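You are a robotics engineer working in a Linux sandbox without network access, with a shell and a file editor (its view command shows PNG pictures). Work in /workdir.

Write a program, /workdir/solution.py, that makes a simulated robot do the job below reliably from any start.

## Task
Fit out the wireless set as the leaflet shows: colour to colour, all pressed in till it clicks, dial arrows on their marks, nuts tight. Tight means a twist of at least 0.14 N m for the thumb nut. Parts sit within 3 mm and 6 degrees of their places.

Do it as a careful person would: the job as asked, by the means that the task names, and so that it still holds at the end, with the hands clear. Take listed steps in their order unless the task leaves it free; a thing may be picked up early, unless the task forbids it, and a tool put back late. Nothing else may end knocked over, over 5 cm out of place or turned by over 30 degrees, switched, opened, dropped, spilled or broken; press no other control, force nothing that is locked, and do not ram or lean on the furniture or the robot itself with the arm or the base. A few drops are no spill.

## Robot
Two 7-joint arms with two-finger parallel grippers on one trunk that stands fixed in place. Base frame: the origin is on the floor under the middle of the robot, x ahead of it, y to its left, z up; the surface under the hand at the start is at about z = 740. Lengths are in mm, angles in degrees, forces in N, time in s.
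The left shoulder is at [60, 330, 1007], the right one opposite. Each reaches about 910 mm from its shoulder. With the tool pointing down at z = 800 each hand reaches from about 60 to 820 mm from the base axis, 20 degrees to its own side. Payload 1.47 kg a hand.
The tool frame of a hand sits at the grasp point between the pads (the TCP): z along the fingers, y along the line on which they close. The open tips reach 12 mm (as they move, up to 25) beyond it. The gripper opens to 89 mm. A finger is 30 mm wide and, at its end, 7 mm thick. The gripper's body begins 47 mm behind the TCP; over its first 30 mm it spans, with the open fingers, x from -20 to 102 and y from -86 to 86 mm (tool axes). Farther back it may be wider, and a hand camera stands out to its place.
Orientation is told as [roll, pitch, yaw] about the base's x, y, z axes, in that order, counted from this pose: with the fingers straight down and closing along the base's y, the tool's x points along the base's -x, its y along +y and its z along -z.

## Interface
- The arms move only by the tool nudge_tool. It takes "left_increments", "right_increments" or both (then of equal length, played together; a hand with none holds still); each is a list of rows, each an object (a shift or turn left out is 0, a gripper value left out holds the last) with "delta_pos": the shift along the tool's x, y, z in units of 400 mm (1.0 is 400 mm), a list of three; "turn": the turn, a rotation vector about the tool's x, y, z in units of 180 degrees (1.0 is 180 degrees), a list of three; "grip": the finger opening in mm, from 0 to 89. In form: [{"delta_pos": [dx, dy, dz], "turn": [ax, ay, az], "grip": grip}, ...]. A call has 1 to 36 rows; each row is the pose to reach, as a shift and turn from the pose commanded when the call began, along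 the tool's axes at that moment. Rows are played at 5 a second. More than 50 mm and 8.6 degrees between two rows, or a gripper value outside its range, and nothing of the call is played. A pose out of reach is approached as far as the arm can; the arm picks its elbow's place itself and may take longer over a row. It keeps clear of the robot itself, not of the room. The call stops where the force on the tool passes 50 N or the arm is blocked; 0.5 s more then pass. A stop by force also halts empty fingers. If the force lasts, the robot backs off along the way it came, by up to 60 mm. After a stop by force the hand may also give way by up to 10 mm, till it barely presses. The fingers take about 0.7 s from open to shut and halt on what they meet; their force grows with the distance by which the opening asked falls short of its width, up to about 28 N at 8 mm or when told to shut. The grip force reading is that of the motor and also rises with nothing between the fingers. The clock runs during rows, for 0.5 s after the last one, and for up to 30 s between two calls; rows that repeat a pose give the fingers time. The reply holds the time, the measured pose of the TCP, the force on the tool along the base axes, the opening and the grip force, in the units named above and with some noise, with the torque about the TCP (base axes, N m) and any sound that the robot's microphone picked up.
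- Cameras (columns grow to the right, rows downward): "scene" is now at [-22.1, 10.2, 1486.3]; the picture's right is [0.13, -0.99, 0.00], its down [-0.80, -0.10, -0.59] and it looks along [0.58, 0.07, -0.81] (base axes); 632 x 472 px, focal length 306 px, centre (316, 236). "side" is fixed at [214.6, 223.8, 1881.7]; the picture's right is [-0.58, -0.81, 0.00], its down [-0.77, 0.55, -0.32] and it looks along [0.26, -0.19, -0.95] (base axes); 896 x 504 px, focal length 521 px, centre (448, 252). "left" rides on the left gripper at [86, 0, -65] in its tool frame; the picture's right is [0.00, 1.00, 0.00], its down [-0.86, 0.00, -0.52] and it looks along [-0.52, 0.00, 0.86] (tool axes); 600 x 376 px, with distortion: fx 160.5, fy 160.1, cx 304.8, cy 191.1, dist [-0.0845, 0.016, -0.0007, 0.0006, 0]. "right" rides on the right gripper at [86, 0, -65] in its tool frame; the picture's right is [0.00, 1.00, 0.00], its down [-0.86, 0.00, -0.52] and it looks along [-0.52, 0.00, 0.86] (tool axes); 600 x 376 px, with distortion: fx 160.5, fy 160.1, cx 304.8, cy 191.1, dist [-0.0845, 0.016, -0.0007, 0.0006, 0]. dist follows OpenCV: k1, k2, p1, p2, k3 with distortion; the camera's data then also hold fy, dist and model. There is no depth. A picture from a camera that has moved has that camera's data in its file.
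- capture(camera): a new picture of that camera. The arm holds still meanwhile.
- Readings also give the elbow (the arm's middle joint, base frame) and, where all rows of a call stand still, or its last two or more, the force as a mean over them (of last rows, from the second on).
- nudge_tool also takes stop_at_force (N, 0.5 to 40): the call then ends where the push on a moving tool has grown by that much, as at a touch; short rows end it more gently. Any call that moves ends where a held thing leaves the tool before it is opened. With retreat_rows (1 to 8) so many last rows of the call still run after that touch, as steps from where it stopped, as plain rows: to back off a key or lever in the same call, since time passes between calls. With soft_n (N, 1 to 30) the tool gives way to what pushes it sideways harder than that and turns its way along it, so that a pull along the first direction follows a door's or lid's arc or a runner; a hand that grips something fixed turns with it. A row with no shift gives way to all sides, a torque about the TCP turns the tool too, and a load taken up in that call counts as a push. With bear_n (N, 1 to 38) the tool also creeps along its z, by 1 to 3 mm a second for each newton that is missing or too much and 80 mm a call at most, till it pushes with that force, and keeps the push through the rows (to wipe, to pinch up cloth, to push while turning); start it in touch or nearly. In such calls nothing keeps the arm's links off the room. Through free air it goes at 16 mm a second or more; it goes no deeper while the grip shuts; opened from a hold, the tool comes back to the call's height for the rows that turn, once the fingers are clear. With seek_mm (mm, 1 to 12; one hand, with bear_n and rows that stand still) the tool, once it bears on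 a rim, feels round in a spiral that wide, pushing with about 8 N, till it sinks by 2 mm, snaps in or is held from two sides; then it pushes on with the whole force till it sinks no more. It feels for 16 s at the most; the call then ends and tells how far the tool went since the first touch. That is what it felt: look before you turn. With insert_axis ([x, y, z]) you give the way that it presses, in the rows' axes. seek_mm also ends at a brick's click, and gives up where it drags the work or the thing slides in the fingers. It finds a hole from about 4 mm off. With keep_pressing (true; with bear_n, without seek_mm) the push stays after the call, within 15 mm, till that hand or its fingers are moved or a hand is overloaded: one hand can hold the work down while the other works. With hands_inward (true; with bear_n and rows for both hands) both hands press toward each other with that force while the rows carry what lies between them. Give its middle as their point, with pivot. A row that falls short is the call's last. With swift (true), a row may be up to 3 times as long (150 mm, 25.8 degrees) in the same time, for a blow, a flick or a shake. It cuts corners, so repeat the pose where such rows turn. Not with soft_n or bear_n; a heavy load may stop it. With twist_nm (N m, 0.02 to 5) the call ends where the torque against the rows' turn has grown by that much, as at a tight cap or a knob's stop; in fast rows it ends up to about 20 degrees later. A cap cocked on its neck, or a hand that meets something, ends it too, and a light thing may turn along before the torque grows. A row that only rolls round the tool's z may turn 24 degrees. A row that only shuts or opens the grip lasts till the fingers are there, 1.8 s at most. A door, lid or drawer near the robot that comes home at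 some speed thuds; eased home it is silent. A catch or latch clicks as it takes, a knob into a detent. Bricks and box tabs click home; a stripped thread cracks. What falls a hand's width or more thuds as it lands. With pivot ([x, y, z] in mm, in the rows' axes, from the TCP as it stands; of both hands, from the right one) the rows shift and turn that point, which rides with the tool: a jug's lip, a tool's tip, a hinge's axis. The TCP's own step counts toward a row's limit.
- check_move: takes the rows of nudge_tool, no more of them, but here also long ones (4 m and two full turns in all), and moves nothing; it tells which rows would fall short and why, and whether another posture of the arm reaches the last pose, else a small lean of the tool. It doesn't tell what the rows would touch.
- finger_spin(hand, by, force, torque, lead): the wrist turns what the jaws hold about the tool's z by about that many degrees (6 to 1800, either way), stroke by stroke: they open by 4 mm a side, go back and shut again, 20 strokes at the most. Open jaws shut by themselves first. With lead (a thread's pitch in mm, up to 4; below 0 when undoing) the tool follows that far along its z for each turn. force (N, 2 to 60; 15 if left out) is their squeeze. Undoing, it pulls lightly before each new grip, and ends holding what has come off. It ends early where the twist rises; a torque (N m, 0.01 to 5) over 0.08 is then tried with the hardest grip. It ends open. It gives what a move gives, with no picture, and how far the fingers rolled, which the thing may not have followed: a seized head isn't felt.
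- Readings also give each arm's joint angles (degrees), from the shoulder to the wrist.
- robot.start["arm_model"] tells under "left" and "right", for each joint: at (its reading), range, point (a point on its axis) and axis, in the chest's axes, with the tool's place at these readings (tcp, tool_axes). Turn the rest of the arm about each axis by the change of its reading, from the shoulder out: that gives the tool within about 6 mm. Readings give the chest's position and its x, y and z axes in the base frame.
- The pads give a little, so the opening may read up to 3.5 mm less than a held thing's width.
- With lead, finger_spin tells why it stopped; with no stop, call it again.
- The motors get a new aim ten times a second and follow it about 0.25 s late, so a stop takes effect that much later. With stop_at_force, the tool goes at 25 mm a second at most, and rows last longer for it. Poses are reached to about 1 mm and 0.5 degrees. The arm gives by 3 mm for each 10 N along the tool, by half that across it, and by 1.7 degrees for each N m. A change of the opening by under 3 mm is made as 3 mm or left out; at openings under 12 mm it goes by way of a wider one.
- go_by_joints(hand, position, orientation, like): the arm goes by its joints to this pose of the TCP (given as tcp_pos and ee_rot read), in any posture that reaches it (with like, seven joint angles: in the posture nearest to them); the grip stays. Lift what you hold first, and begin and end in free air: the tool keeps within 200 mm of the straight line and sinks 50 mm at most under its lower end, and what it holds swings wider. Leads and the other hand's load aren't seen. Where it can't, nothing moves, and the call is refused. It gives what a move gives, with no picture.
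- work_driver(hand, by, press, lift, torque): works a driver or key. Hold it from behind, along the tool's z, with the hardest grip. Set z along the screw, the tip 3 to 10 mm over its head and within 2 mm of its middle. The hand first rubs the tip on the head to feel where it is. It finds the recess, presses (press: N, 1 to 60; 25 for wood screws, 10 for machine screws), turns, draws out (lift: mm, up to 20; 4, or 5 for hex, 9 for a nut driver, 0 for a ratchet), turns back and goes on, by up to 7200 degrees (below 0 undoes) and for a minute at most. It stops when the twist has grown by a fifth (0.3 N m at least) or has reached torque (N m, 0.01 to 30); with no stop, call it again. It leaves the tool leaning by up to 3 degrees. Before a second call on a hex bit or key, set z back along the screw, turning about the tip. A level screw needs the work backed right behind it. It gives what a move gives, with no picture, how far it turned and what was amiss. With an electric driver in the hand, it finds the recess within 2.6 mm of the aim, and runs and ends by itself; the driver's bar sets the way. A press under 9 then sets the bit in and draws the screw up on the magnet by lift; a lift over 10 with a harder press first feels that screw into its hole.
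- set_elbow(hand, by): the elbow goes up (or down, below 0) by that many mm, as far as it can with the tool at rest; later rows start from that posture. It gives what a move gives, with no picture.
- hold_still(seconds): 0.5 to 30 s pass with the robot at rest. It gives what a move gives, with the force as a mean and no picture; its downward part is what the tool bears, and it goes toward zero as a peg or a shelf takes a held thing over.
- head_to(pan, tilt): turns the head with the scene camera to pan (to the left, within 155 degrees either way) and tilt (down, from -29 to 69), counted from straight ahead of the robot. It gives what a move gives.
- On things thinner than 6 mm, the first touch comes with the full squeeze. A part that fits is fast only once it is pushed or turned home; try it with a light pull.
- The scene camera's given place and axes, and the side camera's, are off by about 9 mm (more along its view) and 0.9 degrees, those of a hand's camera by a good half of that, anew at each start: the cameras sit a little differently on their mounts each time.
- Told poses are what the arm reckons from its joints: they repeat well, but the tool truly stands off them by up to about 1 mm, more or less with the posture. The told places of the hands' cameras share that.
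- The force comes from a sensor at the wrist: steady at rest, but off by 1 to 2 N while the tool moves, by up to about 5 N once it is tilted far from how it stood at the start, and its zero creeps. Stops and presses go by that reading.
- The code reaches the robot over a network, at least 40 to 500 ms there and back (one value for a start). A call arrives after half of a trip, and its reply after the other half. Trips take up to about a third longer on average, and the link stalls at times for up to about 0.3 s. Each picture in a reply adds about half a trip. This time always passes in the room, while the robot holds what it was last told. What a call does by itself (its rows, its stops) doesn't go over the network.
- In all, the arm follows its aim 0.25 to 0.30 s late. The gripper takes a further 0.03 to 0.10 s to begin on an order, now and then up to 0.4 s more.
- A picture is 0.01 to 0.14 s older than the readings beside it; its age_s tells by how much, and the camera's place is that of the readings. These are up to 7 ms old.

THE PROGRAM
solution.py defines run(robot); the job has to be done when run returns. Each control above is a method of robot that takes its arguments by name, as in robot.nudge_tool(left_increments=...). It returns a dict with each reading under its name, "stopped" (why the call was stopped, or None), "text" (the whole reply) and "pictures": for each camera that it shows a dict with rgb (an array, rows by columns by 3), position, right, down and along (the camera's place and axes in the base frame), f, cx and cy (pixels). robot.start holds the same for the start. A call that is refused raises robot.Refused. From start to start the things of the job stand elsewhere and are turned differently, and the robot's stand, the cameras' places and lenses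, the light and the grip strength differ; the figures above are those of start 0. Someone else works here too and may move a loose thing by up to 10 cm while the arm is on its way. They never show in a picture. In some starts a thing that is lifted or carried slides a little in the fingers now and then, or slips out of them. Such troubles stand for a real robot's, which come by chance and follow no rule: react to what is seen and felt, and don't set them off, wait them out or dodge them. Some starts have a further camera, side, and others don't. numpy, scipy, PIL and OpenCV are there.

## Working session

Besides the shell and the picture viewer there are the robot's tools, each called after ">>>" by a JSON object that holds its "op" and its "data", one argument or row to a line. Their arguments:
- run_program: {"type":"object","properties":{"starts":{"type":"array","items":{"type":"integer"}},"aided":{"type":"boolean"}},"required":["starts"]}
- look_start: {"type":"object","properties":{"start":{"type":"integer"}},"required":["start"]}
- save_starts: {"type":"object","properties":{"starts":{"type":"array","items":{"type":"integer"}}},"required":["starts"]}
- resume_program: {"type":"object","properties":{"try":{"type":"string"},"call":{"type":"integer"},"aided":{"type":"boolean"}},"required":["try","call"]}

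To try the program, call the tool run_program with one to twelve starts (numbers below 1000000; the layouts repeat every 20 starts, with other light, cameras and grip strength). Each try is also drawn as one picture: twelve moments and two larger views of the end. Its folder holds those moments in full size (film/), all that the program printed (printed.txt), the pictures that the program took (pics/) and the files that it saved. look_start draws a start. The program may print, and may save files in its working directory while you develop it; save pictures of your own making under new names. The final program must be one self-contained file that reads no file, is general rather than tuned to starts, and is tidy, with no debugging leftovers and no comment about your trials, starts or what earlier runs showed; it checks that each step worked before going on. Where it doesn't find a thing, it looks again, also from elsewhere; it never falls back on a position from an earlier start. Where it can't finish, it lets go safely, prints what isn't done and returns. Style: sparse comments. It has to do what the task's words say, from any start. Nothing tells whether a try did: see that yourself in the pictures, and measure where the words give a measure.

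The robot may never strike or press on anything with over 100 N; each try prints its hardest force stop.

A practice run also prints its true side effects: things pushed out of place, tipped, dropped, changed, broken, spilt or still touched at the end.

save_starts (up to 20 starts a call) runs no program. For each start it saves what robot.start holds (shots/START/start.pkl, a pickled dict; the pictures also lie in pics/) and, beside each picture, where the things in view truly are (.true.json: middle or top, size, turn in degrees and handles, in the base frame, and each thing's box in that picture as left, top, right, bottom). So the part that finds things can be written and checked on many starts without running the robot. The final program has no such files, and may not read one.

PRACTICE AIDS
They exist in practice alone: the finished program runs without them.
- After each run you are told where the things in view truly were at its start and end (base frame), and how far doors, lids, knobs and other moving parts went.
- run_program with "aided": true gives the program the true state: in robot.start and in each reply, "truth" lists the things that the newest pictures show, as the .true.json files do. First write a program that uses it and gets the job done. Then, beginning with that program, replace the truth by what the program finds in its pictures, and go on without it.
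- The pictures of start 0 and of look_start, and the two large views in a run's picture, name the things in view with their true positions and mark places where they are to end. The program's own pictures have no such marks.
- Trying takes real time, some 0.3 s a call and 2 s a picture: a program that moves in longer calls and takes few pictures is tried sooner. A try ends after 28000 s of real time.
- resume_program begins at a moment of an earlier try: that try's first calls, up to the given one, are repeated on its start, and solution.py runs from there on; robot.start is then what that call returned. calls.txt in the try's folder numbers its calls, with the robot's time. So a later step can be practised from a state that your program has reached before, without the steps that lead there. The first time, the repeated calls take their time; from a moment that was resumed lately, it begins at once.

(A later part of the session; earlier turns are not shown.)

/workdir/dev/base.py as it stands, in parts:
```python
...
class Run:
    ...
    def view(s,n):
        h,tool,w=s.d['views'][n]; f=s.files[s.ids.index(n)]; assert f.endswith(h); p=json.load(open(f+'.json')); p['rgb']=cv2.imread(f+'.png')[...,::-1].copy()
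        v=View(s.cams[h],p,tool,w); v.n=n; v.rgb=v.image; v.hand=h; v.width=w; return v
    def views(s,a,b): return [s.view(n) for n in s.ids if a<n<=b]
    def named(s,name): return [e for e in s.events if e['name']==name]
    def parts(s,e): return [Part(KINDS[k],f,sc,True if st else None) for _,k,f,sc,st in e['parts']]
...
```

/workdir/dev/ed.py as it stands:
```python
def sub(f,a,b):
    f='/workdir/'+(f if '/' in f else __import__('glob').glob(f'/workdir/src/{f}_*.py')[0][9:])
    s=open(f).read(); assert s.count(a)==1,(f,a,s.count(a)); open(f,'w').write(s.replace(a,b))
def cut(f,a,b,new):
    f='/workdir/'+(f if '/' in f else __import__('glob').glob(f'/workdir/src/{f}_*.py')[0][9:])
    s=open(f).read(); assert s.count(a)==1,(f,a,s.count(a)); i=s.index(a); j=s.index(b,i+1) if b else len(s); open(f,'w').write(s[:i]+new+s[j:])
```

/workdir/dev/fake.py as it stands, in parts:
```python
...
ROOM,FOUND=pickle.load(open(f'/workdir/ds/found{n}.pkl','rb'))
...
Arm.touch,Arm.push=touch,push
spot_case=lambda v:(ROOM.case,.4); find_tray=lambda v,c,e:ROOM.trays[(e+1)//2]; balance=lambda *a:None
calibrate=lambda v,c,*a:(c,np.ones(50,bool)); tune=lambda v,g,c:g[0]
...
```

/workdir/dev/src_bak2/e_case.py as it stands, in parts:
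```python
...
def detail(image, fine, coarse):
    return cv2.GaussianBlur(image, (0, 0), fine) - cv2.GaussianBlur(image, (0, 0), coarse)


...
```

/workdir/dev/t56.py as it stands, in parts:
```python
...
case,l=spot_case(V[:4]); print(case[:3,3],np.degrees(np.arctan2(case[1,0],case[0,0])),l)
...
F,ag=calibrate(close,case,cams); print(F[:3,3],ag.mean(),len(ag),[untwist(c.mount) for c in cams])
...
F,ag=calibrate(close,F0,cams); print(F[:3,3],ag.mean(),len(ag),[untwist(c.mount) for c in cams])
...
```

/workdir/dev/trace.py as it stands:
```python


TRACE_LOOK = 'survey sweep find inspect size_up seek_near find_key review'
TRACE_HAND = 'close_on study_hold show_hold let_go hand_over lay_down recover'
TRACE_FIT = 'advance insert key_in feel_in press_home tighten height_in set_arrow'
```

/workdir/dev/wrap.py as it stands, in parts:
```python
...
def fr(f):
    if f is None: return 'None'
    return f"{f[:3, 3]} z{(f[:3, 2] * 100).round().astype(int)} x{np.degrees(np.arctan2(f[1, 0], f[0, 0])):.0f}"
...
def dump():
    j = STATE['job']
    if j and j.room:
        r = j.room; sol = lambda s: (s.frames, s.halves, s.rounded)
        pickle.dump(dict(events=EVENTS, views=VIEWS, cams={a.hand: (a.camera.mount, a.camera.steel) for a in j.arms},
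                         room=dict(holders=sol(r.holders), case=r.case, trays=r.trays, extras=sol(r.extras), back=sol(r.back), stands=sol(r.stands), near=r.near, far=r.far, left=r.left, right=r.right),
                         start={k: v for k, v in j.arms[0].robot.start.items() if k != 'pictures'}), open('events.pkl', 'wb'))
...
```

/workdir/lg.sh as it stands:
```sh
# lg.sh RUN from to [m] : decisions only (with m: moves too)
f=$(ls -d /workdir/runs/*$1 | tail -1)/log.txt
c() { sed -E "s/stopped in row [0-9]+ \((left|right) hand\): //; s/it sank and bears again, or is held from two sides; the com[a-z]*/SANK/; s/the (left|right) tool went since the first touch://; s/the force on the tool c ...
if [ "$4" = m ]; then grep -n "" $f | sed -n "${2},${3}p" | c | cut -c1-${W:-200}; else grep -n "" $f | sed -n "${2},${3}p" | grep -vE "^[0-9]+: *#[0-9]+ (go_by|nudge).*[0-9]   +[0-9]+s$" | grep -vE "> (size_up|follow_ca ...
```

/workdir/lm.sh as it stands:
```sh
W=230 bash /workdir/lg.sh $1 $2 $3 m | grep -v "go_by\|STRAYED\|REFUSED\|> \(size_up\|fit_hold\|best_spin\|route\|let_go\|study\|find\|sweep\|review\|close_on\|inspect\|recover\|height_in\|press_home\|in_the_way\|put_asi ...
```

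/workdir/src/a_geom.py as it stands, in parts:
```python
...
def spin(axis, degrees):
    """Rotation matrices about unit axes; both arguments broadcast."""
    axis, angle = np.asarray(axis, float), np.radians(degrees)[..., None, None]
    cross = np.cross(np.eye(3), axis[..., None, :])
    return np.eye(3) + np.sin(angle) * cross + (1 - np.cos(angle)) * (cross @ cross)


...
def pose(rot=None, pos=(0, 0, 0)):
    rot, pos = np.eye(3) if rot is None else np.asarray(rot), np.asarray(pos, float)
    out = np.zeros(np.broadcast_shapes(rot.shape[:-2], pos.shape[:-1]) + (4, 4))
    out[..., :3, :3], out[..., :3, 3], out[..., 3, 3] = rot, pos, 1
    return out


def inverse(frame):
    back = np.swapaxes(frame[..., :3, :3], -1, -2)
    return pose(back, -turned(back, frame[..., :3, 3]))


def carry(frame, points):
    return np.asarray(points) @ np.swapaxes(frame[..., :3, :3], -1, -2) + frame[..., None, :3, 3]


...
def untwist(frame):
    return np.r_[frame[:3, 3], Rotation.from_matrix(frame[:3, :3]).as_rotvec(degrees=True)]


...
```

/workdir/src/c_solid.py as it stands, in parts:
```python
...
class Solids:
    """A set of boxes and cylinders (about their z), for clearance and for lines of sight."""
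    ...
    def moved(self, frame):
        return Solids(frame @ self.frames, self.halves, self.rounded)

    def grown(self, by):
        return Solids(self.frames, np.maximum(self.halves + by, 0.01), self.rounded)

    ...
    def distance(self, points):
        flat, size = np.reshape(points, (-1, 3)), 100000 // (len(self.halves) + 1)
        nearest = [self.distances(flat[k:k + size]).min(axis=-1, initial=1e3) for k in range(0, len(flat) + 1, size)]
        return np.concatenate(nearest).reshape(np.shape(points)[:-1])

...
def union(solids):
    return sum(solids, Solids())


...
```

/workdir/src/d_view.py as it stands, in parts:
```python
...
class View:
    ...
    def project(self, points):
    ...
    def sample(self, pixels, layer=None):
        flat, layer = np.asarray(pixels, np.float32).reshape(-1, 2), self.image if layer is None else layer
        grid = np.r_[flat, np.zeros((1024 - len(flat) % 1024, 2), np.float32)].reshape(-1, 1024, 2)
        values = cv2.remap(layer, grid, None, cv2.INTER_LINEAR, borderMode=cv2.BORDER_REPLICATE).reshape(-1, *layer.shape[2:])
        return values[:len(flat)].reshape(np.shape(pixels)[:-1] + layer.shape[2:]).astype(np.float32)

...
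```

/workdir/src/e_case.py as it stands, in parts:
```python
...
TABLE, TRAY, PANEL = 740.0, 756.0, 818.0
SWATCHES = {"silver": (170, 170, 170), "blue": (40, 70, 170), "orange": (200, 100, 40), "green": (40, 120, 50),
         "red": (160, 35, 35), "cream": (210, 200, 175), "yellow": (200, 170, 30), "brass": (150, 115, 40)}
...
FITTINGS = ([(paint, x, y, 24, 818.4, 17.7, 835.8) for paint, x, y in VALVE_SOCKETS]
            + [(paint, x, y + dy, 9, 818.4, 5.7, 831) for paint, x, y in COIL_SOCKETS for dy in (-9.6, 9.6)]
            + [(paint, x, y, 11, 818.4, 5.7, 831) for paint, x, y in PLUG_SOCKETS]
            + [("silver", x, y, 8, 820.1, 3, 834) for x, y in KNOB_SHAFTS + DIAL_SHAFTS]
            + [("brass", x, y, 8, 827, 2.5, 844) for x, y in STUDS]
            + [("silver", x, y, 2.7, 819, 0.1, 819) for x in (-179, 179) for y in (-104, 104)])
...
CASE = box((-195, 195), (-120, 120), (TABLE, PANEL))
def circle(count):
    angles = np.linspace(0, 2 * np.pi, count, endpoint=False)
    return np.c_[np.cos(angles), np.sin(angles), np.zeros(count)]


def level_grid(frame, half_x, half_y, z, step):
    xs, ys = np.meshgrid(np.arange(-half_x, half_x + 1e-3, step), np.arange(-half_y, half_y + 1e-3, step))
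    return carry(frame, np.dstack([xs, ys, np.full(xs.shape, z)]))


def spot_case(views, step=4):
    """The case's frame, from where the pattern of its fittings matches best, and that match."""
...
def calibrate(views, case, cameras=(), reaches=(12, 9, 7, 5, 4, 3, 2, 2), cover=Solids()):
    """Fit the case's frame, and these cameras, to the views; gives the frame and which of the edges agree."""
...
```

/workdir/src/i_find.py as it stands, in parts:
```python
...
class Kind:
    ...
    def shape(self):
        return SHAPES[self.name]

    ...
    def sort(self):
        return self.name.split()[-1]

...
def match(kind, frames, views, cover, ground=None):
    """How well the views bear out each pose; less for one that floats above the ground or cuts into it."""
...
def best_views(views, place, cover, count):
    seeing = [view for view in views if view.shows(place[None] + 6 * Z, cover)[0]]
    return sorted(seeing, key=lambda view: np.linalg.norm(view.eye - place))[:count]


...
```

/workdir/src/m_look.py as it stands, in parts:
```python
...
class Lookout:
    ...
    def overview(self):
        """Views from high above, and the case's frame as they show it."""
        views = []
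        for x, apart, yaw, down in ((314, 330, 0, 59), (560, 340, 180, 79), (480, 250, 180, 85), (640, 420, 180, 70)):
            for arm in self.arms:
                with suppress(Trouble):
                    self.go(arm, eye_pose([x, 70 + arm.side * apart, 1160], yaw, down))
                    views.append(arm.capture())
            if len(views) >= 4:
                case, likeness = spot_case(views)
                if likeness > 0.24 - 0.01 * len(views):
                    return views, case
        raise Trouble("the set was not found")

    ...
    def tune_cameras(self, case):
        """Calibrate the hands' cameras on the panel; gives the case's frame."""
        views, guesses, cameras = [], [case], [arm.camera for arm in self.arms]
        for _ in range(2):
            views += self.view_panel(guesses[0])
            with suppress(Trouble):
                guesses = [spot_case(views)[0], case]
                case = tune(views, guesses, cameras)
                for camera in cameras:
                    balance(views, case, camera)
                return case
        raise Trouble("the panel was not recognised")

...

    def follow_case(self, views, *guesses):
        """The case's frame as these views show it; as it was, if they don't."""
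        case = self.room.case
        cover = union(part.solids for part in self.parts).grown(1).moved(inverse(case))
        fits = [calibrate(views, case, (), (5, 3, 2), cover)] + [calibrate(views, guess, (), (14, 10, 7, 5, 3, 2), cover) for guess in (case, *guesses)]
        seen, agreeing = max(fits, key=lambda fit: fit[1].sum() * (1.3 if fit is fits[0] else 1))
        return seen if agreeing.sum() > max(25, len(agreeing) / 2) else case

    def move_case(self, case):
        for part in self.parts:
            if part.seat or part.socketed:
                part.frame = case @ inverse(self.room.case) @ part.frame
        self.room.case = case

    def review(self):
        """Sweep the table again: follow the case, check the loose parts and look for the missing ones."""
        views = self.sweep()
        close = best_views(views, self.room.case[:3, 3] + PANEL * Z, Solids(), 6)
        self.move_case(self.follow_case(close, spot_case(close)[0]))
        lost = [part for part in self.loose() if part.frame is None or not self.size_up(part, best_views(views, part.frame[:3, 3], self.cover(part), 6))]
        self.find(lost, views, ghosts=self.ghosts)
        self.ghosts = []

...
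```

```bash
cd /workdir && cat src/e_case.py
```

```text
# ---------------------------------------------------------------- the set

TABLE, TRAY, PANEL = 740.0, 756.0, 818.0
SWATCHES = {"silver": (170, 170, 170), "blue": (40, 70, 170), "orange": (200, 100, 40), "green": (40, 120, 50),
         "red": (160, 35, 35), "cream": (210, 200, 175), "yellow": (200, 170, 30), "brass": (150, 115, 40)}
VALVE_SOCKETS = [("silver", -135, 78), ("blue", -45, 78), ("silver", 45, 78), ("orange", 135, 78)]
COIL_SOCKETS = [("green", -155, 5), ("red", -95, 5), ("cream", -35, 5)]
PLUG_SOCKETS = [("red", -165, -75), ("yellow", -130, -75), ("blue", -95, -75)]
KNOB_SHAFTS, DIAL_SHAFTS = [(-45, -75), (163, -75)], [(25, -75), (100, -75)]
STUDS, CLIPS = [(90, 5), (160, 5)], (22, 5)

# paint, x, y, radius and level of the disc on the panel, radius and top of the post on it
FITTINGS = ([(paint, x, y, 24, 818.4, 17.7, 835.8) for paint, x, y in VALVE_SOCKETS]
            + [(paint, x, y + dy, 9, 818.4, 5.7, 831) for paint, x, y in COIL_SOCKETS for dy in (-9.6, 9.6)]
            + [(paint, x, y, 11, 818.4, 5.7, 831) for paint, x, y in PLUG_SOCKETS]
            + [("silver", x, y, 8, 820.1, 3, 834) for x, y in KNOB_SHAFTS + DIAL_SHAFTS]
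            + [("brass", x, y, 8, 827, 2.5, 844) for x, y in STUDS]
            + [("silver", x, y, 2.7, 819, 0.1, 819) for x in (-179, 179) for y in (-104, 104)])
POSTS = union(post(r, PANEL, top, x, y) for _, x, y, _, _, r, top in FITTINGS[:-4])
CLIP_SOLIDS = union(box((CLIPS[0] + 18.5 * side, CLIPS[0] + 31 * side), (CLIPS[1] - 9, CLIPS[1] + 9), (PANEL, 834)) for side in (-1, 1))
CASE = box((-195, 195), (-120, 120), (TABLE, PANEL))


def circle(count):
    angles = np.linspace(0, 2 * np.pi, count, endpoint=False)
    return np.c_[np.cos(angles), np.sin(angles), np.zeros(count)]


def level_grid(frame, half_x, half_y, z, step):
    xs, ys = np.meshgrid(np.arange(-half_x, half_x + 1e-3, step), np.arange(-half_y, half_y + 1e-3, step))
    return carry(frame, np.dstack([xs, ys, np.full(xs.shape, z)]))


def spot_case(views, step=4):
    """The case's frame, from where the pattern of its fittings matches best, and that match."""
    pattern = np.full((241, 391, 3), 50, np.float32)
    for paint, x, y, radius, _, inner, _ in FITTINGS:
        cv2.circle(pattern, (round(x + 195), round(y + 120)), round(radius), SWATCHES[paint], -1)
        cv2.circle(pattern, (round(x + 195), round(y + 120)), round(inner * 0.7), (60, 50, 30), -1)
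    pattern = detail(pattern, step, 4 * step)[4:-4:step, 3:-3:step]
    best = (-1, None)
    for yaw in range(0, 360, 3):
        grid = level_grid(pose(spin(Z, yaw), [550, 100, 0]), 560, 560, PANEL + 6, step)
        match = 0
        for view in views:
            plan = detail(view.sample(view.project(grid)), 0.8, 4)
            match = match + cv2.dilate(np.maximum(cv2.matchTemplate(plan, pattern, cv2.TM_CCOEFF_NORMED), 0), np.ones((2, 2))) ** 2
        row, col = np.unravel_index(match.argmax(), match.shape)
        centre = grid[row + pattern.shape[0] // 2, col + pattern.shape[1] // 2]
        if match.max() > best[0]:
            best = (match.max(), pose(spin(Z, yaw), centre * (1, 1, 0)))
    return best[1], np.sqrt(best[0] / len(views))


def edge_normals(view, points, tangents, outward):
    """Pixels of outline points, and the outline's normals in the picture."""
    pixels = view.project(points)
    along = unit(view.project(points + 0.1 * tangents) - pixels)
    normals = along[..., ::-1] * (1, -1)
    return pixels, normals * np.sign(dot(normals, view.project(points + 0.1 * outward) - pixels))[..., None]


def strongest(strength, offsets):
    """The offset of each row's peak, to a fraction of a step, and its height (0 at a row's end)."""
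    strength = ndimage.gaussian_filter1d(strength, 1.0, axis=1)
    peak, rows = strength.argmax(axis=1), np.arange(len(strength))
    k = np.clip(peak, 1, len(offsets) - 2)
    a, b, c = strength[rows, k - 1], strength[rows, k], strength[rows, k + 1]
    fraction = np.clip(0.5 * (a - c) / np.minimum(a - 2 * b + c, -1e-6), -1, 1)
    return offsets[k] + fraction * (offsets[1] - offsets[0]), np.where(k == peak, b, 0)


def panel_edges(view, case, reach, cover=Solids()):
    """Rim points of the fittings (case frame) with the edges that the picture shows near them."""
    ring = circle(24)
    rims = [(x, y, z, r) for _, x, y, r, z, _, _ in FITTINGS]
    if reach < 4:
        rims += [(x, y, top, r) for _, x, y, _, _, r, top in FITTINGS if r > 5]
    rims = np.array(rims)
    points = (rims[:, None, :3] + rims[:, None, 3:] * ring).reshape(-1, 3)
    outward = np.tile(ring, (len(rims), 1))
    eye = carry(inverse(case), [view.eye])[0]
    far_side = dot(outward, unit(eye - points)) < 0.1
    world, out = carry(case, points), outward @ case[:3, :3].T
    good = (far_side | (points[:, 2] < 825)) & (np.linalg.norm(points - eye, axis=1) < 300)
    good &= ~(POSTS + cover).hide(points + 0.3 * Z - 1.2 * outward * (points[:, 2:] < 825), eye) & view.shows(world)
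    pixels, normals = edge_normals(view, world[good], np.cross(Z, out[good]), out[good])
    offsets = np.arange(-reach - 1, reach + 1.01, 0.5)
    profile = view.sample(pixels[:, None] + normals[:, None] * offsets[:, None])
    drop = profile[:, :-4] - profile[:, 4:]
    shift, height = strongest(np.linalg.norm(drop, axis=2) * (drop.max(axis=2) > -drop.min(axis=2)), offsets[2:-2])
    found = height > 25
    return points[good][found], (pixels + normals * shift[:, None])[found], normals[found]


def calibrate(views, case, cameras=(), reaches=(12, 9, 7, 5, 4, 3, 2, 2), cover=Solids()):
    """Fit the case's frame, and these cameras, to the views; gives the frame and which of the edges agree."""
    def apply(x):
        for camera, six in zip(cameras, x[4:].reshape(-1, 6)):
            camera.mount = twist(six)
        return case @ twist([x[0], x[1], 0, 0, 0, x[2]])

    def misfit(x):
        frame = apply(x)
        errors = [dot(view.project(carry(frame, points)) - pixels, normals) + x[3] for view, (points, pixels, normals) in zip(views, edges)]
        return np.concatenate(errors + [x / spread])

    spread = np.r_[np.multiply((1, 1, 0.1), reaches[0] ** 2 / 7), 0.3, np.tile([6, 6, 10, 0.7, 0.7, 0.7], len(cameras))]
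    x = np.concatenate([np.zeros(4)] + [untwist(camera.mount) for camera in cameras])
    for reach in reaches:
        edges = [panel_edges(view, apply(x), reach, cover) for view in views]
        fit = least_squares(misfit, x, loss="cauchy", f_scale=max(0.3, reach / 6), max_nfev=8, x_scale=spread)
        x = fit.x
    return apply(x), np.abs(fit.fun[:-len(x)]) < 0.6


def tune(views, guesses, cameras):
    """Calibrate from ever other starts till each camera shows the panel's edges where they belong; gives the case's frame."""
    dice, results = np.random.default_rng(0), []
    for tries in range(20):
        case = calibrate(views, guesses[tries % len(guesses)], cameras)[0]
        agreeing = np.array([calibrate([view], case, (), (2,))[1].sum() for view in views])
        counts = np.array([np.average(np.r_[agreeing, 0], weights=[view.camera is camera for view in views] + [0.01]) for camera in cameras])
        results.append((counts.min(), case, [camera.mount for camera in cameras]))
        if counts.min() > 260:
            break
        guesses = [case] if counts.max() > 260 else guesses
        for camera in itertools.compress(cameras, counts <= 260):
            camera.mount = pose(pos=dice.normal(0, 8, 3))
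    count, case, mounts = max(results, key=lambda result: result[0])
    if count < 160:
        raise Trouble("the panel was not recognised")
    for camera, mount in zip(cameras, mounts):
        camera.mount = mount
    return case


def balance(views, case, camera):
    """Take the camera's tone of steel from the washers under the shafts."""
    washers = carry(case, np.concatenate([circle(16) * 5.7 + (x, y, 821) for x, y in KNOB_SHAFTS + DIAL_SHAFTS]))
    colours = [view.sample(view.project(washers[view.shows(washers, POSTS.moved(case)) & (np.linalg.norm(washers - view.eye, axis=1) < 240)]))
               for view in views if view.camera is camera]
    camera.steel = tone(np.median(np.concatenate(colours), axis=0))
```

```bash
cd /workdir && cat > dev/t86.py <<'EOF'
exec(open('/workdir/dev/base.py').read())
import collections
T=[];F=[];rng=np.random.default_rng(0)
for d in sorted(glob.glob('/workdir/runs/015_*')):
    r=Run(d.split('/')[-1]); case=r.room.case
    if d.endswith('609'): case=pose(spin(Z,-92),[578,36,0]) if 0 else None
    if case is None: continue
    for e in r.named('study_hold')+r.named('height_in'):
        if 'n1' not in e: continue
        P=r.parts(e); 
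        if e['name']=='study_hold':
            a=e['args'][0][5]
            if a is None or CASE.moved(case).distance(a[2][:3,3])>100: continue
        cover=union(p.solids for p in P).grown(1).moved(inverse(case))
        for v in r.views(e['n0'],e['n1'])[:1 if e['name']=='study_hold' else 2]:
            s,ag=calibrate([v],case,(),(5,3,2),cover); off=untwist(inverse(case)@s)
            T.append((ag.sum(),len(ag),np.linalg.norm(off[:2]),e['name']=='study_hold',int(d[-3:]),v.n))
            an=rng.uniform(0,6.28); g=case@pose(spin(Z,rng.uniform(-8,8)),np.r_[np.cos(an),np.sin(an),0]*rng.uniform(15,100))
            fits=[calibrate([v],g,(),(5,3,2),cover),calibrate([v],g,(),(14,10,7,5,3,2),cover)]
            for s,ag in fits:
                if np.linalg.norm(untwist(inverse(case)@s)[:2])>5: F.append((ag.sum(),len(ag)))
T=np.array(T);F=np.array(F); pickle.dump((T,F),open('/tmp/tf.pkl','wb'))
q=[0,1,2,5,10,50,90,99,100]
for n,A in(('true',T),('false',F)): print(n,len(A),np.percentile(A[:,0],q).round(),(100*np.percentile(A[:,0]/np.maximum(A[:,1],1),q)).round())
print(T[(T[:,0]<60)|(T[:,0]/np.maximum(T[:,1],1)<.6)].round(1))
print(F[np.argsort(-F[:,0])[:10]].tolist())
EOF
time python dev/t86.py
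```

```text
true 354 [  4.  22.  35.  67.  86. 170. 276. 332. 418.] [ 50.  59.  65.  72.  76.  91.  96. 100. 100.]
false 694 [ 0.  0.  1.  3.  4. 16. 30. 49. 80.] [  0.   0.  11.  31.  44.  63.  80. 100. 100.]
[[  27.    31.     1.     1.   601.  1078. ]
 [  21.    30.     1.7    1.   605.   655. ]
 [  53.    77.     1.6    1.   605.   741. ]
 [  35.    36.     1.1    1.   605.  1063. ]
 [  57.    63.     0.6    1.   605.  1264. ]
 [  36.    38.     0.8    1.   608.   922. ]
 [  23.    24.     3.6    1.   612.   261. ]
 [   4.     4.     6.7    1.   612.   737. ]
 [   4.     8.     3.1    1.   612.   843. ]
 [  19.    24.     6.7    1.   612.  1298. ]
 [  34.    42.     3.5    1.   612.  1393. ]
 [ 123.   227.     2.3    0.   612.   160. ]
 [  65.   109.     2.8    0.   613.   292. ]
 [  43.    75.     7.4    1.   615.   699. ]
 [ 124.   213.     1.5    0.   615.   164. ]
 [  57.    74.     0.6    1.   616.   951. ]]
[[80, 89], [63, 99], [59, 69], [56, 70], [54, 75], [51, 67], [51, 82], [49, 59], [47, 81], [46, 98]]
real	1m11.542s
user	0m51.863s
sys	0m13.596s
```

```bash
cd /workdir && cat > dev/t87.py <<'EOF'
exec(open('/workdir/dev/base.py').read())
import time
r=Run('015_start609'); case=r.room.case; print(fr(case) if 0 else case[:3,3])
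def show(c): return np.r_[c[:2,3],np.degrees(np.arctan2(c[1,0],c[0,0]))].round(1)
for e in [e for e in r.named('review') if e['n0']>1113][:4]:
    V=r.views(e['n0'],e['n1']); P=r.parts(e)
    cover=union(p.solids for p in P if p.seat).grown(1).moved(inverse(case))
    close=best_views(V,case[:3,3]+PANEL*Z,Solids(),6); t=time.time()
    g,l=spot_case(close); print(e['n0'],show(g),round(l,2),round(time.time()-t,1))
    for gg in (case,g):
        s,ag=calibrate(close,gg,(),(14,10,7,5,3,2),cover); print('   ',show(s),ag.sum(),len(ag))
for n in (1155,1199):
    v=r.view(n); g,l=spot_case([v]); s,ag=calibrate([v],g,(),(14,10,7,5,3,2),cover); print(n,show(g),round(l,2),show(s),ag.sum(),len(ag))
    s,ag=calibrate([v],case,(),(5,3,2),cover); print(show(s),ag.sum(),len(ag))
EOF
python dev/t87.py; grep -n "^> advance\|route move.*SEAT" runs/015_start609/log.txt | grep route | tail -12 | sed 's/.*->//'
```

```text
[576.41  38.58   0.  ]
1427 [366. 128. 180.] 0.13 10.5
    [579.9  37.7 -93. ] 148 248
    [ 365.9  116.3 -176.7] 73 147
1777 [881.5 -53.  -72. ] 0.2 10.0
    [573.1  35.7 -94.7] 84 140
    [881.5 -53.  -72. ] 0 0
2100 [618. -32.   0.] 0.12 8.4
    [576.2  38.4 -92.4] 97 159
    [616.  -32.7  -3.7] 73 163
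2431 [451.8 -15.   -3. ] 0.14 10.3
    [577.1  38.7 -92. ] 135 209
    [449.8 -26.2   0.3] 37 91
1155 [741.3  82.   87. ] 0.23 [741.1  85.2  86.5] 53 85
[574.6  38.9 -92.4] 32 44
1199 [744.9  79.5  84. ] 0.22 [742.7  78.8  83.2] 6 42
[570.3  38.7 -92.2] 15 28
 [637.4  79.8 867. ] z[  0   0 100] x180 SEAT cpu 0.5
 [637.4  79.8 867. ] z[  0   0 100] x180 SEAT cpu 0.4
 [637.1  75.9 867. ] z[  0   0 100] x180 SEAT cpu 0.5
 [637.1  75.9 867. ] z[  0   0 100] x180 SEAT cpu 0.5
 [645.6  83.9 867. ] z[  0   0 100] x177 SEAT cpu 0.5
 [644.2  80.9 867. ] z[  0   0 100] x176 SEAT cpu 0.6
 [644.2  80.9 867. ] z[  0   0 100] x176 SEAT cpu 0.4
 [644.2  80.9 867. ] z[  0   0 100] x176 SEAT cpu 0.6
 [652.4  -9.4 867. ] z[  0   0 100] x178 SEAT cpu 0.4
 [652.4  -9.4 867. ] z[  0   0 100] x178 SEAT cpu 0.5
 [639.9  -4.2 867. ] z[  0   0 100] x178 SEAT cpu 0.4
 [652.5  -9.6 867. ] z[  0   0 100] x178 SEAT cpu 0.5
```

```bash
cd /workdir && python - <<'EOF'
exec(open('/workdir/dev/ed.py').read())
sub('e','''def spot_case(views, step=4):
    """The case's frame, from where the pattern of its fittings matches best, and that match."""''','''def spot_case(views, near=None, step=4):
    """The case's frame, anywhere or near a given one, from where the pattern of its fittings matches best; and that match."""''')
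sub('e','''    best = (-1, None)
    for yaw in range(0, 360, 3):
        grid = level_grid(pose(spin(Z, yaw), [550, 100, 0]), 560, 560, PANEL + 6, step)
''','''    best, middle, yaws, halves = (-1, None), pose(pos=[550, 100, 0]), range(0, 360, 3), (560, 560)
    if near is not None:
        middle, yaws, halves = near, range(-24, 25, 2), (320, 244)
    for frame in middle @ pose(spin(Z, np.array(yaws))):
        grid = level_grid(frame, *halves, PANEL + 6, step)
''')
sub('e','''best = (match.max(), pose(spin(Z, yaw), centre * (1, 1, 0)))''','''best = (match.max(), pose(frame[:3, :3], centre * (1, 1, 0)))''')
EOF
cat > dev/t87.py <<'EOF'
exec(open('/workdir/dev/base.py').read())
import time
def show(c): return np.r_[c[:2,3],np.degrees(np.arctan2(c[1,0],c[0,0]))].round(1)
for run in ('015_start609','015_start606','015_start612','014_start500','014_start515','014_start504'):
  r=Run(run); case=r.room.case
  for e in [e for e in r.named('review') if 'n1' in e][-3:]:
    V=r.views(e['n0'],e['n1']); P=r.parts(e); tr=[t for t in e['truth'] if 'case' in t['name']][0]
    cover=union(p.solids for p in P if p.seat).grown(1).moved(inverse(case))
    close=best_views(V,case[:3,3]+PANEL*Z,Solids(),6); t=time.time()
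    g,l=spot_case(close,case); s,ag=calibrate(close,g,(),(14,10,7,5,3,2),cover)
    print(run[-3:],e['n0'],sum(bool(p.seat) for p in P),tr['centre'][:2],tr['yaw'],show(g),round(l,2),show(s),ag.sum(),len(ag),round(time.time()-t,1))
EOF
python dev/t87.py
```

```text
609 1777 14 [578.0, 4.0] -92.0 [495.6  35.5 -96.4] 0.11 [495.   36.3 -98.1] 94 200 0.9
609 2100 14 [577.0, 4.0] -92.0 [580.1  -5.4 -90.4] 0.1 [577.3   4.2 -91.7] 552 710 0.8
609 2431 14 [577.0, 4.0] -92.0 [580.2  -1.4 -90.4] 0.11 [577.3   4.5 -91.5] 736 1034 1.0
606 1992 17 [487.0, 92.0] 88.0 [490.6  95.4  87.8] 0.13 [486.4  91.6  87.8] 538 580 1.0
606 2054 17 [487.0, 92.0] 88.0 [486.6  95.6  87.8] 0.14 [486.3  91.7  87.7] 651 719 1.1
606 2116 17 [487.0, 92.0] 88.0 [486.6  95.6  87.8] 0.13 [486.4  91.6  87.8] 735 817 0.9
612 2132 17 [445.0, 180.0] -90.0 [444.7 176.6 -89.7] 0.13 [444.9 180.5 -89.8] 391 716 1.2
612 2185 17 [445.0, 180.0] -90.0 [352.3 188.9 -87.7] 0.1 [353.9 191.9 -89.5] 49 97 0.9
612 2244 17 [445.0, 180.0] -90.0 [444.7 176.6 -89.7] 0.11 [444.7 180.6 -89.7] 378 513 0.9
500 3073 17 [532.0, 35.0] 97.0 [536.1  39.4  97.2] 0.15 [532.1  35.4  97.1] 465 716 1.0
500 3139 17 [532.0, 35.0] 97.0 [532.1  38.9  97.2] 0.16 [532.7  35.4  97.1] 380 719 1.0
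500 3201 17 [532.0, 35.0] 97.0 [536.6  35.4  97.2] 0.13 [532.6  34.9  97.2] 377 561 1.0
515 2685 15 [595.0, 180.0] -90.0 [595.7 175.6 -90.4] 0.11 [595.6 179.7 -90.3] 340 547 1.0
515 2740 15 [595.0, 180.0] -90.0 [595.7 175.6 -90.4] 0.14 [595.1 179.7 -90.3] 522 847 0.8
515 3104 15 [595.0, 180.0] -90.0 [507.4 189.1 -88.4] 0.11 [504.5 191.5 -91.5] 84 160 0.9
504 2894 16 [597.0, 129.0] -91.0 [597.2 125.4 -90.8] 0.15 [597.4 128.8 -90.8] 709 866 1.0
504 3266 16 [597.0, 129.0] -91.0 [601.2 125.3 -90.8] 0.13 [597.3 129.5 -90.8] 625 705 0.8
504 3319 16 [597.0, 129.0] -91.0 [601.2 125.3 -90.8] 0.14 [597.3 129.4 -90.8] 631 769 0.9
```

```bash
cd /workdir && python - <<'EOF'
exec(open('/workdir/dev/ed.py').read())
s=open('src/e_case.py').read()
a=s.index('def spot_case'); b=s.index('def edge_normals')
new='''def spot_case(views, near=None, step=4):
    """The case's likely frames, anywhere or near a given one, by how well the pattern of its fittings matches; and the best match."""
    pattern = np.full((241, 391, 3), 50, np.float32)
    for paint, x, y, radius, _, inner, _ in FITTINGS:
        cv2.circle(pattern, (round(x + 195), round(y + 120)), round(radius), SWATCHES[paint], -1)
        cv2.circle(pattern, (round(x + 195), round(y + 120)), round(inner * 0.7), (60, 50, 30), -1)
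    pattern, peaks, frames = detail(pattern, step, 4 * step)[4:-4:step, 3:-3:step], [], []
    middle, yaws, halves = (pose(pos=[550, 100, 0]), range(0, 360, 3), (560, 560)) if near is None else (near, range(-24, 25, 2), (320, 244))
    for frame in middle @ pose(spin(Z, np.array(yaws))):
        grid = level_grid(frame, *halves, PANEL + 6, step)
        plans = (detail(view.sample(view.project(grid)), 0.8, 4) for view in views)
        match = sum(cv2.dilate(np.maximum(cv2.matchTemplate(plan, pattern, cv2.TM_CCOEFF_NORMED), 0), np.ones((2, 2))) ** 2 for plan in plans)
        rows, cols = np.nonzero(match == ndimage.maximum_filter(match, 11))
        centres = grid[rows + pattern.shape[0] // 2, cols + pattern.shape[1] // 2] * (1, 1, 0)
        peaks += [(match[rows[k], cols[k]], pose(frame[:3, :3], centres[k])) for k in np.argsort(-match[rows, cols])[:4]]
    peaks.sort(key=lambda peak: -peak[0])
    for _, frame in peaks:
        if len(frames) < 5 and all(np.linalg.norm(frame - other) > 20 for other in frames):
            frames.append(frame)
    return frames, np.sqrt(peaks[0][0] / len(views))


'''
open('src/e_case.py','w').write(s[:a]+new+s[b:])
sub('m','''                case, likeness = spot_case(views)
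                if likeness > 0.24 - 0.01 * len(views):
                    return views, case''','''                cases, likeness = spot_case(views)
                if likeness > 0.24 - 0.01 * len(views):
                    return views, cases[0]''')
sub('m','guesses = [spot_case(views)[0], case]','guesses = [spot_case(views)[0][0], case]')
s=open('src/m_look.py').read()
a=s.index('    def follow_case'); b=s.index('    def move_case')
new='''    def follow_case(self, views):
        """The case's frame as these views show it; as it was, if they don't."""
        case, plain = self.room.case, 40 + 30 * len(views)
        cover = union(part.solids for part in self.parts).grown(1).moved(inverse(case))
        seen, agreeing = calibrate(views, case, (), (5, 3, 2), cover)
        if agreeing.sum() < 1.5 * plain:
            fits = [calibrate(views, guess, (), (14, 10, 7, 5, 3, 2), cover) for guess in [case] + spot_case(views, case)[0]]
            elsewhere, more = max(fits, key=lambda fit: fit[1].sum())
            if more.sum() > max(plain, 1.5 * agreeing.sum()):
                return elsewhere
        return seen if agreeing.sum() > max(plain - 35, len(agreeing) / 2) else case

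'''
open('src/m_look.py','w').write(s[:a]+new+s[b:])
sub('m','''        close = best_views(views, self.room.case[:3, 3] + PANEL * Z, Solids(), 6)
        self.move_case(self.follow_case(close, spot_case(close)[0]))
''','''        self.move_case(self.follow_case(best_views(views, self.room.case[:3, 3] + PANEL * Z, Solids(), 6)))
''')
sub('/workdir/dev/fake.py','spot_case=lambda v:(ROOM.case,.4)','spot_case=lambda v,*a:([ROOM.case],.4)')
EOF
cat > dev/t86.py <<'EOF'
exec(open('/workdir/dev/base.py').read())
import collections,copy as cp
rng=np.random.default_rng(0); C=collections.Counter()
class L(Lookout):
    def __init__(s): pass
for d in sorted(glob.glob('/workdir/runs/015_*'))[int(sys.argv[1])::2]:
    r=Run(d.split('/')[-1]); case=r.room.case
    if d.endswith('609'): continue
    for e in r.named('study_hold'):
        if 'n1' not in e: continue
        a=e['args'][0][5]
        if a is None or CASE.moved(case).distance(a[2][:3,3])>100: continue
        v=r.views(e['n0'],e['n1'])[0]; l=L(); l.room=cp.copy(r.room); l.parts=r.parts(e)
        off=np.linalg.norm(carry(l.follow_case([v])@inverse(case),a[2][None,:3,3])-a[2][:3,3]); C['still ok' if off<4 else 'still BAD']+=1
        if off>=4: print(d[-3:],v.n,off)
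        an=rng.uniform(0,6.28); g=case@pose(spin(Z,rng.uniform(-8,8)),np.r_[np.cos(an),np.sin(an),0]*rng.uniform(15,100))
        l.move_case(g); s=l.follow_case([v]); off=np.linalg.norm((s-case)[:2,3]); C['found' if off<5 else 'kept' if np.linalg.norm((s-g)[:2,3])<6 else 'WRONG']+=1
print(C)
EOF
time (python dev/t86.py 0 & python dev/t86.py 1; wait)
```

```text
Counter({'still ok': 98, 'found': 50, 'kept': 47, 'WRONG': 1})
615 699 5.508237333819108
Counter({'still ok': 141, 'kept': 78, 'found': 61, 'WRONG': 3, 'still BAD': 1})Traceback (most recent call last):
  File "<stdin>", line 54, in <module>
  File "<string>", line 3, in sub
FileNotFoundError: [Errno 2] No such file or directory: '/workdir//workdir/dev/fake.py'

real	2m4.108s
user	2m46.780s
sys	0m36.706s
```

```bash
cd /workdir && sed -i 's/spot_case=lambda v:(ROOM.case,.4)/spot_case=lambda v,*a:([ROOM.case],.4)/' dev/fake.py; C=200 bash lm.sh 015_start606 1340 1445 "s/xx//" | grep -v "g 88\.[0-9]*$" | cut -c1-150
```

```text
1340:   #924 l t=1751 [409.6 46.7 911.3] [-0 -15 132] g 43.2
1341:   > push 22 16
1342:    #925 l t=1752 [410.3 46.5 908.1] [-0 -15 132] F [0.4 1.3 3.7] g 43.2
1343:    #926 l t=1754 [410.4 47.6 905.4] [1 -15 131] F [1.4 -1 4.9] g 43.2
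1344:    #927 l t=1755 [410.1 47 905.4] [0 -15 131] F [0.7 -1.5 13.3] g 43.2
1345:    #928 l t=1756 [410.3 46.4 905.3] [-0 -15 132] F [2.2 -1.9 21.4] g 43.2
1346:    #929 l t=1758 [409.8 46.6 905.4] [-0 -15 132] F [2.1 1.3 0.1] g 43.2
1347:   < push 6.00
1348:   #930 l t=1760 [410.7 47.2 911.7] [-0 -15 149] F [1.1 2.6 -0.1] g 43.2
1349:   > push 22 16
1350:    #931 l t=1761 [410.5 47.9 908 ] [0 -15 149] F [0.4 3.3 3.9] g 43.2
1351:    #932 l t=1762 [411.4 47.3 905 ] [-0 -15 149] F [1.1 2.9 5.3] g 43.2
1352:    #933 l t=1763 [411.9 47 905.1] [0 -15 150] F [4 3.4 10.9] g 43.2
1353:    #934 l t=1765 [412.7 46.3 904.9] [0 -15 150] F [5.9 1.8 18.7] g 43.2
1354:    #935 l t=1766 [412.8 46.3 904.9] [0 -15 150] F [6.2 1.7 23.5] g 43.2
1355:    #936 l t=1767 [411.3 46.9 905.3] [-0 -15 149] F [2.9 1.3 -0.9] g 43.2
1356:   < push 6.80
1357:   #937 l t=1770 [410 45.6 910.8] [0 -15 126] g 43.2
1358:   > push 22 16
1359:    #938 l t=1771 [410.6 45.8 908.6] [0 -15 126] F [-0.5 0.8 3.6] g 43.2
1360:    #939 l t=1772 [410.2 45.2 905 ] [0 -15 126] F [0.8 -0.9 6.1] g 43.2
1361:    #940 l t=1774 [411.1 44.6 904.7] [0 -16 125] F [0.8 -3.3 12.5] g 43.2
1362:    #941 l t=1775 [410.8 44.4 904.6] [0 -15 125] F [0.9 -5 20.1] g 43.2
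1363:    #942 l t=1776 [410.3 45 905 ] [-0 -14 126] F [2 -1 -0.5] g 43.2
1364:   < push 6.20
1365:   #943 l t=1778 [412.2 47 912.2] [0 -15 156] F [2.5 2.1 1.9] g 43.2
1366:   #944 l t=1779 [411.9 46.3 912.2] [-0 -15 156] F [2.3 3 4.5] g 43.2
1367:   > push 22 16
1368:    #945 l t=1781 [412 46.7 907.5] [-0 -15 156] F [1.5 5 4.7] g 43.2
1369:    #946 l t=1782 [412.4 46.6 904.7] [-0 -15 156] F [2.2 4 7.5] g 43.2
1370:    #947 l t=1783 [414.4 45.2 904.2] [-0 -14 156] F [3.7 3.9 13 ] g 43.2
1371:    #948 l t=1785 [414.5 46 904 ] [0 -15 156] F [8.2 2.2 19.8] g 43.2
1372:    #949 l t=1786 [413.6 46 904.3] [0 -14 156] F [10.9 1.1 27 ] g 43.2
1373:    #950 l t=1787 [412.2 46.1 904.5] [-0 -14 156] F [4 1.6 1.4] g 43.2
1374:   < push 7.90
1375:   #951 l t=1790 [409.7 43.8 909.6] [0 -15 119] F [0.4 1 -0.1] g 43.2
1376:   #952 l t=1791 [410.7 44.1 910.6] [0 -15 119] F [-2.1 -1.4 -1.1] g 43.2
1377:   > push 22 16
1378:    #953 l t=1792 [410.8 43.7 909.2] [0 -15 119] F [-3.4 -1.2 4.1] g 43.2
1379:    #954 l t=1793 [411 44.4 904.4] [1 -14 120] F [-2.6 -3.4 3.7] g 43.2
1380:    #955 l t=1795 [410.2 44.1 904.5] [-0 -14 120] F [-5 -5.9 12.4] g 43.2
1381:    #956 l t=1796 [412.7 44.5 902.4] [-1 -15 119] F [-1 -5.2 17.3] g 43.2
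1382:    #957 l t=1798 [413.4 44.7 902.1] [-0 -15 119] F [4 -3.3 19.9] g 43.2
1383:    #958 l t=1799 [413.2 45.2 902.2] [-0 -15 120] F [2.6 0.6 -1.9] g 43.2
1384:   < push 8.50
1385:  < key_in True left <blue valve [411.9 47.7 871.2] z[0 0 100] x-20 s=0.63 >
1386:  > push 42
1387:   #959 l t=1800 [413.6 44.5 902 ] [0 -15 120] F [2.7 2.3 6.2] g 43.2
1388:   #960 l t=1802 [413.9 43.9 901.8] [0 -14 119] F [2 -0.6 13.7] g 43.2
1389:   #961 l t=1803 [413.9 43.4 901.7] [-0 -14 120] F [3.1 -3.3 18.8] g 43.2
1390:   #962 l t=1804 [414.1 43.6 901.3] [-1 -15 120] F [6.3 -7 25.1] g 43.2
1391:   #963 l t=1806 [415.2 45.1 900.2] [-1 -15 120] F [7.2 -4.8 33.4] g 43.2
1392:   #964 l t=1807 [415 46 896] [-0 -15 120] F [10.8 -3.5 33.5] g 43.2
1393:   #965 l t=1808 [414.7 46.6 891.1] [0 -15 120] F [9.8 -2.6 33.2] g 42.8
1394:   #966 l t=1810 [409 47.6 875.7] [0 -16 119] F [7.5 -2.1 16.3] g 47.2
1395:   #967 l t=1812 [410.3 45.9 876.7] [0 -15 119] F [-3 5.1 3.6] g 44.0
1396:  < push 26.50
1397: < insert False left <blue valve [408.6 48.5 845.7] z[1 0 100] x-20 s=0.63 >
1399:  #968 l t=1813 [410.3 45.9 876.8] [0 -15 119] g 53.6
1400:  #969 l t=1814 [410.3 44.7 886.2] [0 -15 119] g 53.6
1401:  #970 l t=1816 [408.7 49.9 926.4] [0 -15 119] g 53.6
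1404: < height_in 4.00
1407:  #972 l t=1819 [406.4 50.3 969.3] [0 0 120] g 0.0
1408:  #973 l t=1820 [406.8 49.6 947.6] [-0 0 120] g 0.0
1409:  #974 l t=1822 [407.1 50 942 ] [-0 0 120] g 0.0 {saf: 4}  FORCE asked; t 
1410:  > push 44
1411:   #975 l t=1824 [407.4 50 941.8] [-0 0 120] F [-3.2 3.9 9 ] g 0.0
1412:   #976 l t=1825 [407.2 50.2 941.6] [-0 1 120] F [1.4 -0.2 12.5] g 0.0
1413:   #977 l t=1827 [407.7 50 941.5] [0 -0 120] F [-0.1 1.8 22.5] g 0.0
1414:   #978 l t=1828 [407.7 50 941.4] [-0 -0 120] F [0.5 2.5 30 ] g 0.0
1415:   #979 l t=1830 [407.5 50.2 941.3] [-0 0 120] F [1.1 2 36.9] g 0.0
1416:   #980 l t=1831 [407.6 50.1 941.3] [-0 0 120] F [1 1 44.6] g 0.0
1417:   #981 l t=1833 [407.3 50.3 941.6] [-0 0 120] F [0.5 0.8 2.2] g 0.0
1418:  < push 0.70
1419:  #982 l t=1834 [406.7 50 979.1] [0 0 120] g 0.0
1420: < press_home False
1422: < height_in 4.00
1425:  #984 l t=1837 [406.7 50.1 969.6] [0 0 135] g 0.0
1426:  #985 l t=1838 [407 50 947.3] [0 0 135] g 0.0
1427:  #986 l t=1840 [406.8 49.8 941.9] [0 0 135] g 0.0 {saf: 4}  FORCE asked; t 
1428:  > push 44
1429:   #987 l t=1842 [407.1 49.7 941.6] [0 0 135] F [-3.7 3.5 9.1] g 0.0
1430:   #988 l t=1843 [406.9 49.9 941.5] [0 1 135] F [-0.7 -0.1 13.4] g 0.0
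1431:   #989 l t=1845 [407.1 49.6 941.6] [0 0 135] F [2.2 0.4 20 ] g 0.0
1432:   #990 l t=1846 [407.3 49.6 941.5] [0 -0 135] F [0.8 0.3 29.4] g 0.0
1433:   #991 l t=1848 [407.2 49.6 941.5] [0 0 135] F [1.4 0.5 38.4] g 0.0
1434:   #992 l t=1849 [407.2 49.5 941.5] [0 -0 135] F [-0.2 0.7 43.5] g 0.0
1435:   #993 l t=1851 [406.9 49.9 942 ] [-0 0 135] F [-0.5 1 1.1] g 0.0
1436:  < push 0.40
1437:  #994 l t=1852 [406.9 50 979.6] [-0 0 135] g 0.0
1438: < press_home False
1440: < height_in 4.00
1441: ~ the blue valve is not fast
1442:! advance TROUBLE the blue valve is not fast
```

```bash
cd /workdir && C=200 bash lm.sh 015_start606 1270 1340 "s/xx//" | grep -v "g 88\.[0-9]*$" | cut -c1-150; grep -n "< best_spin" runs/015_start606/log.txt | awk -F: '$1>1200 && $1<1700' | cut -c1-120; sed -n 1280,1310p runs/015_start606/log.txt | grep "best_spin" | cut -c1-200
```

```text
1270:  #877 l t=1682 [386.6 478.9 830.6] [-170 90 -20] F [0.2 1.1 -1.2] g 43.6 {saf: 4}  
1271:  #878 l t=1684 [386.6 478.7 824 ] [-163 90 -13] F [0.9 1.3 -0.4] g 43.6 {saf: 3}  FORCE asked; t 
1273:   #879 l t=1685 [386.6 478.7 824 ] [-153 90 -3] F [0.5 1.2 -0.7] g 57.6
1274:   #880 l t=1686 [380.5 482.4 831.4] [-140 90 9] F [0.2 1.1 -0.7] g 57.6
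1275:   #881 l t=1688 [358.8 494.8 862 ] [-98 90 52] F [0 1.2 -1.2] g 57.6
1277: < lay_down  left
1278:< advance  <blue valve [403.9 469.3 804 ] z[0 0 100] x-43 s=0.64 >
1279:> advance <blue valve [403.9 469.3 804 ] z[0 0 100] x-43 s=0.64 > seat blue valve
1291:  < size_up True <blue valve [401.1 464.5 804 ] z[0 0 100] x-43 s=0.63 >
1292: < inspect [v887 v890 v893] <blue valve [401.1 464.5 804 ] z[0 0 100] x-43 s=0.63 >
1295:  < best_spin [[401.1 464.5 804 ] z[0 0 100] x-164 0.47]
1299:  < best_spin [[401.1 464.5 804 ] z[0 0 100] x-144 0.21]
1302: < route move 1.2 [grip left w44 [2.2 -1.9 31 ] z[-20 17 -97] x-40] -> [406.9 49.9 867 ] z[0 0 100] x-2 SEAT
1305:  #899 l t=1716 [392.9 466.1 856.7] [0 -15 -5] g 63.6
1306:  #900 l t=1718 [398.5 465.5 834.9] [0 -15 -5] g 63.6 {saf: 7}  
1307:  #901 l t=1720 [398.4 465.5 835 ] [0 -15 -5] g 43.2
1309: #902 l t=1721 [399.2 465.5 847.6] [0 -15 -5] F [0.2 0.4 -1.1] g 43.2
1310: #903 l t=1722 [398 464.9 889.8] [0 -15 -5] F [0 0.5 -1.5] g 43.2
1311: > insert left <blue valve [401 464.7 858.8] z[0 0 100] x-144 s=0.63 > seat blue valve arr(1, 4, 4)
1315:  #907 l t=1729 [409.1 48.3 927.7] [0 -15 138] g 43.2
1318:   < fit_hold [[406.8 49.9 896.6] z[0 1 100] x-2 0.64 0.62]
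1320:  #909 l t=1730 [409.4 47.4 926.9] [0 -15 138] g 43.2
1321:  > key_in left <blue valve [407.1 49.3 895.9] z[0 0 100] x-2 s=0.63 > seat blue valve [406.8 49.4 867 ] z[0 0 100] x-2
1322:   #910 l t=1731 [409 47.3 921.3] [0 -15 138] g 43.2
1323:   #911 l t=1734 [409.2 47.9 908.7] [-0 -15 138] g 43.2 {saf: 5}  FORCE asked;  
1324:   > push 22 16
1325:    #912 l t=1735 [409.6 47.5 905.8] [-0 -15 138] F [0.7 1.3 3.6] g 43.2
1326:    #913 l t=1736 [410.8 46.4 905.4] [0 -15 138] F [1 1.4 9.9] g 43.2
1327:    #914 l t=1738 [410.4 46.7 905.5] [-0 -14 138] F [4 -2.4 15.1] g 43.2
1328:    #915 l t=1739 [410.9 46.6 905.3] [0 -15 138] F [4.6 -3.4 23 ] g 43.2
1329:    #916 l t=1741 [409.6 47.7 905.8] [-0 -15 138] F [1.1 1.8 0.9] g 43.2
1330:   < push 3.40
1331:   #917 l t=1742 [410 47.6 911.3] [-0 -15 144] F [0 2.1 0.1] g 43.2
1332:   > push 22 16
1333:    #918 l t=1743 [410.4 47.9 908.5] [-0 -15 144] F [-0.6 1.4 3.8] g 43.2
1334:    #919 l t=1744 [410.6 47.5 905.6] [-0 -15 144] F [0.4 2.1 6.2] g 43.2
1335:    #920 l t=1746 [411.8 47.1 905.1] [0 -15 143] F [1.9 1.3 13.3] g 43.2
1336:    #921 l t=1747 [411.9 46.6 905 ] [-0 -15 144] F [3.9 0.1 19 ] g 43.2
1337:    #922 l t=1748 [411.4 46.8 905.1] [-0 -15 144] F [6.7 -1.5 21.4] g 43.2
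1338:    #923 l t=1750 [410.2 47.3 905.6] [-1 -15 144] F [1.8 0.9 0.3] g 43.2
1339:   < push 6.20
1340:   #924 l t=1751 [409.6 46.7 911.3] [-0 -15 132] g 43.2
1295:  < best_spin [[401.1 464.5 804. ] z[  0   0 100] x-164 0.47] cpu 0.3
1299:  < best_spin [[401.1 464.5 804. ] z[  0   0 100] x-144 0.21] cpu 0.1
1514:  < best_spin [[406.6  49.7 871. ] z[  0   0 100] x-3 0.51] cpu 0.7
1519:  < best_spin [[406.6  49.7 871. ] z[  0   0 100] x-4 0.30] cpu 0.1
1657:  < best_spin [[406.6  49.7 871. ] z[  0   0 100] x168 0.48] cpu 0.6
1662:  < best_spin [[406.6  49.7 871. ] z[  0   0 100] x167 0.46] cpu 0.1
  > best_spin blue valve [401.1 464.5 804. ] z[  0   0 100] x-43 [v887 v890 v893] 
  < best_spin [[401.1 464.5 804. ] z[  0   0 100] x-164 0.47] cpu 0.3
  > best_spin blue valve [401.1 464.5 804. ] z[  0   0 100] x-164 [v887 v890 v893 v896]  25
  < best_spin [[401.1 464.5 804. ] z[  0   0 100] x-144 0.21] cpu 0.1
```

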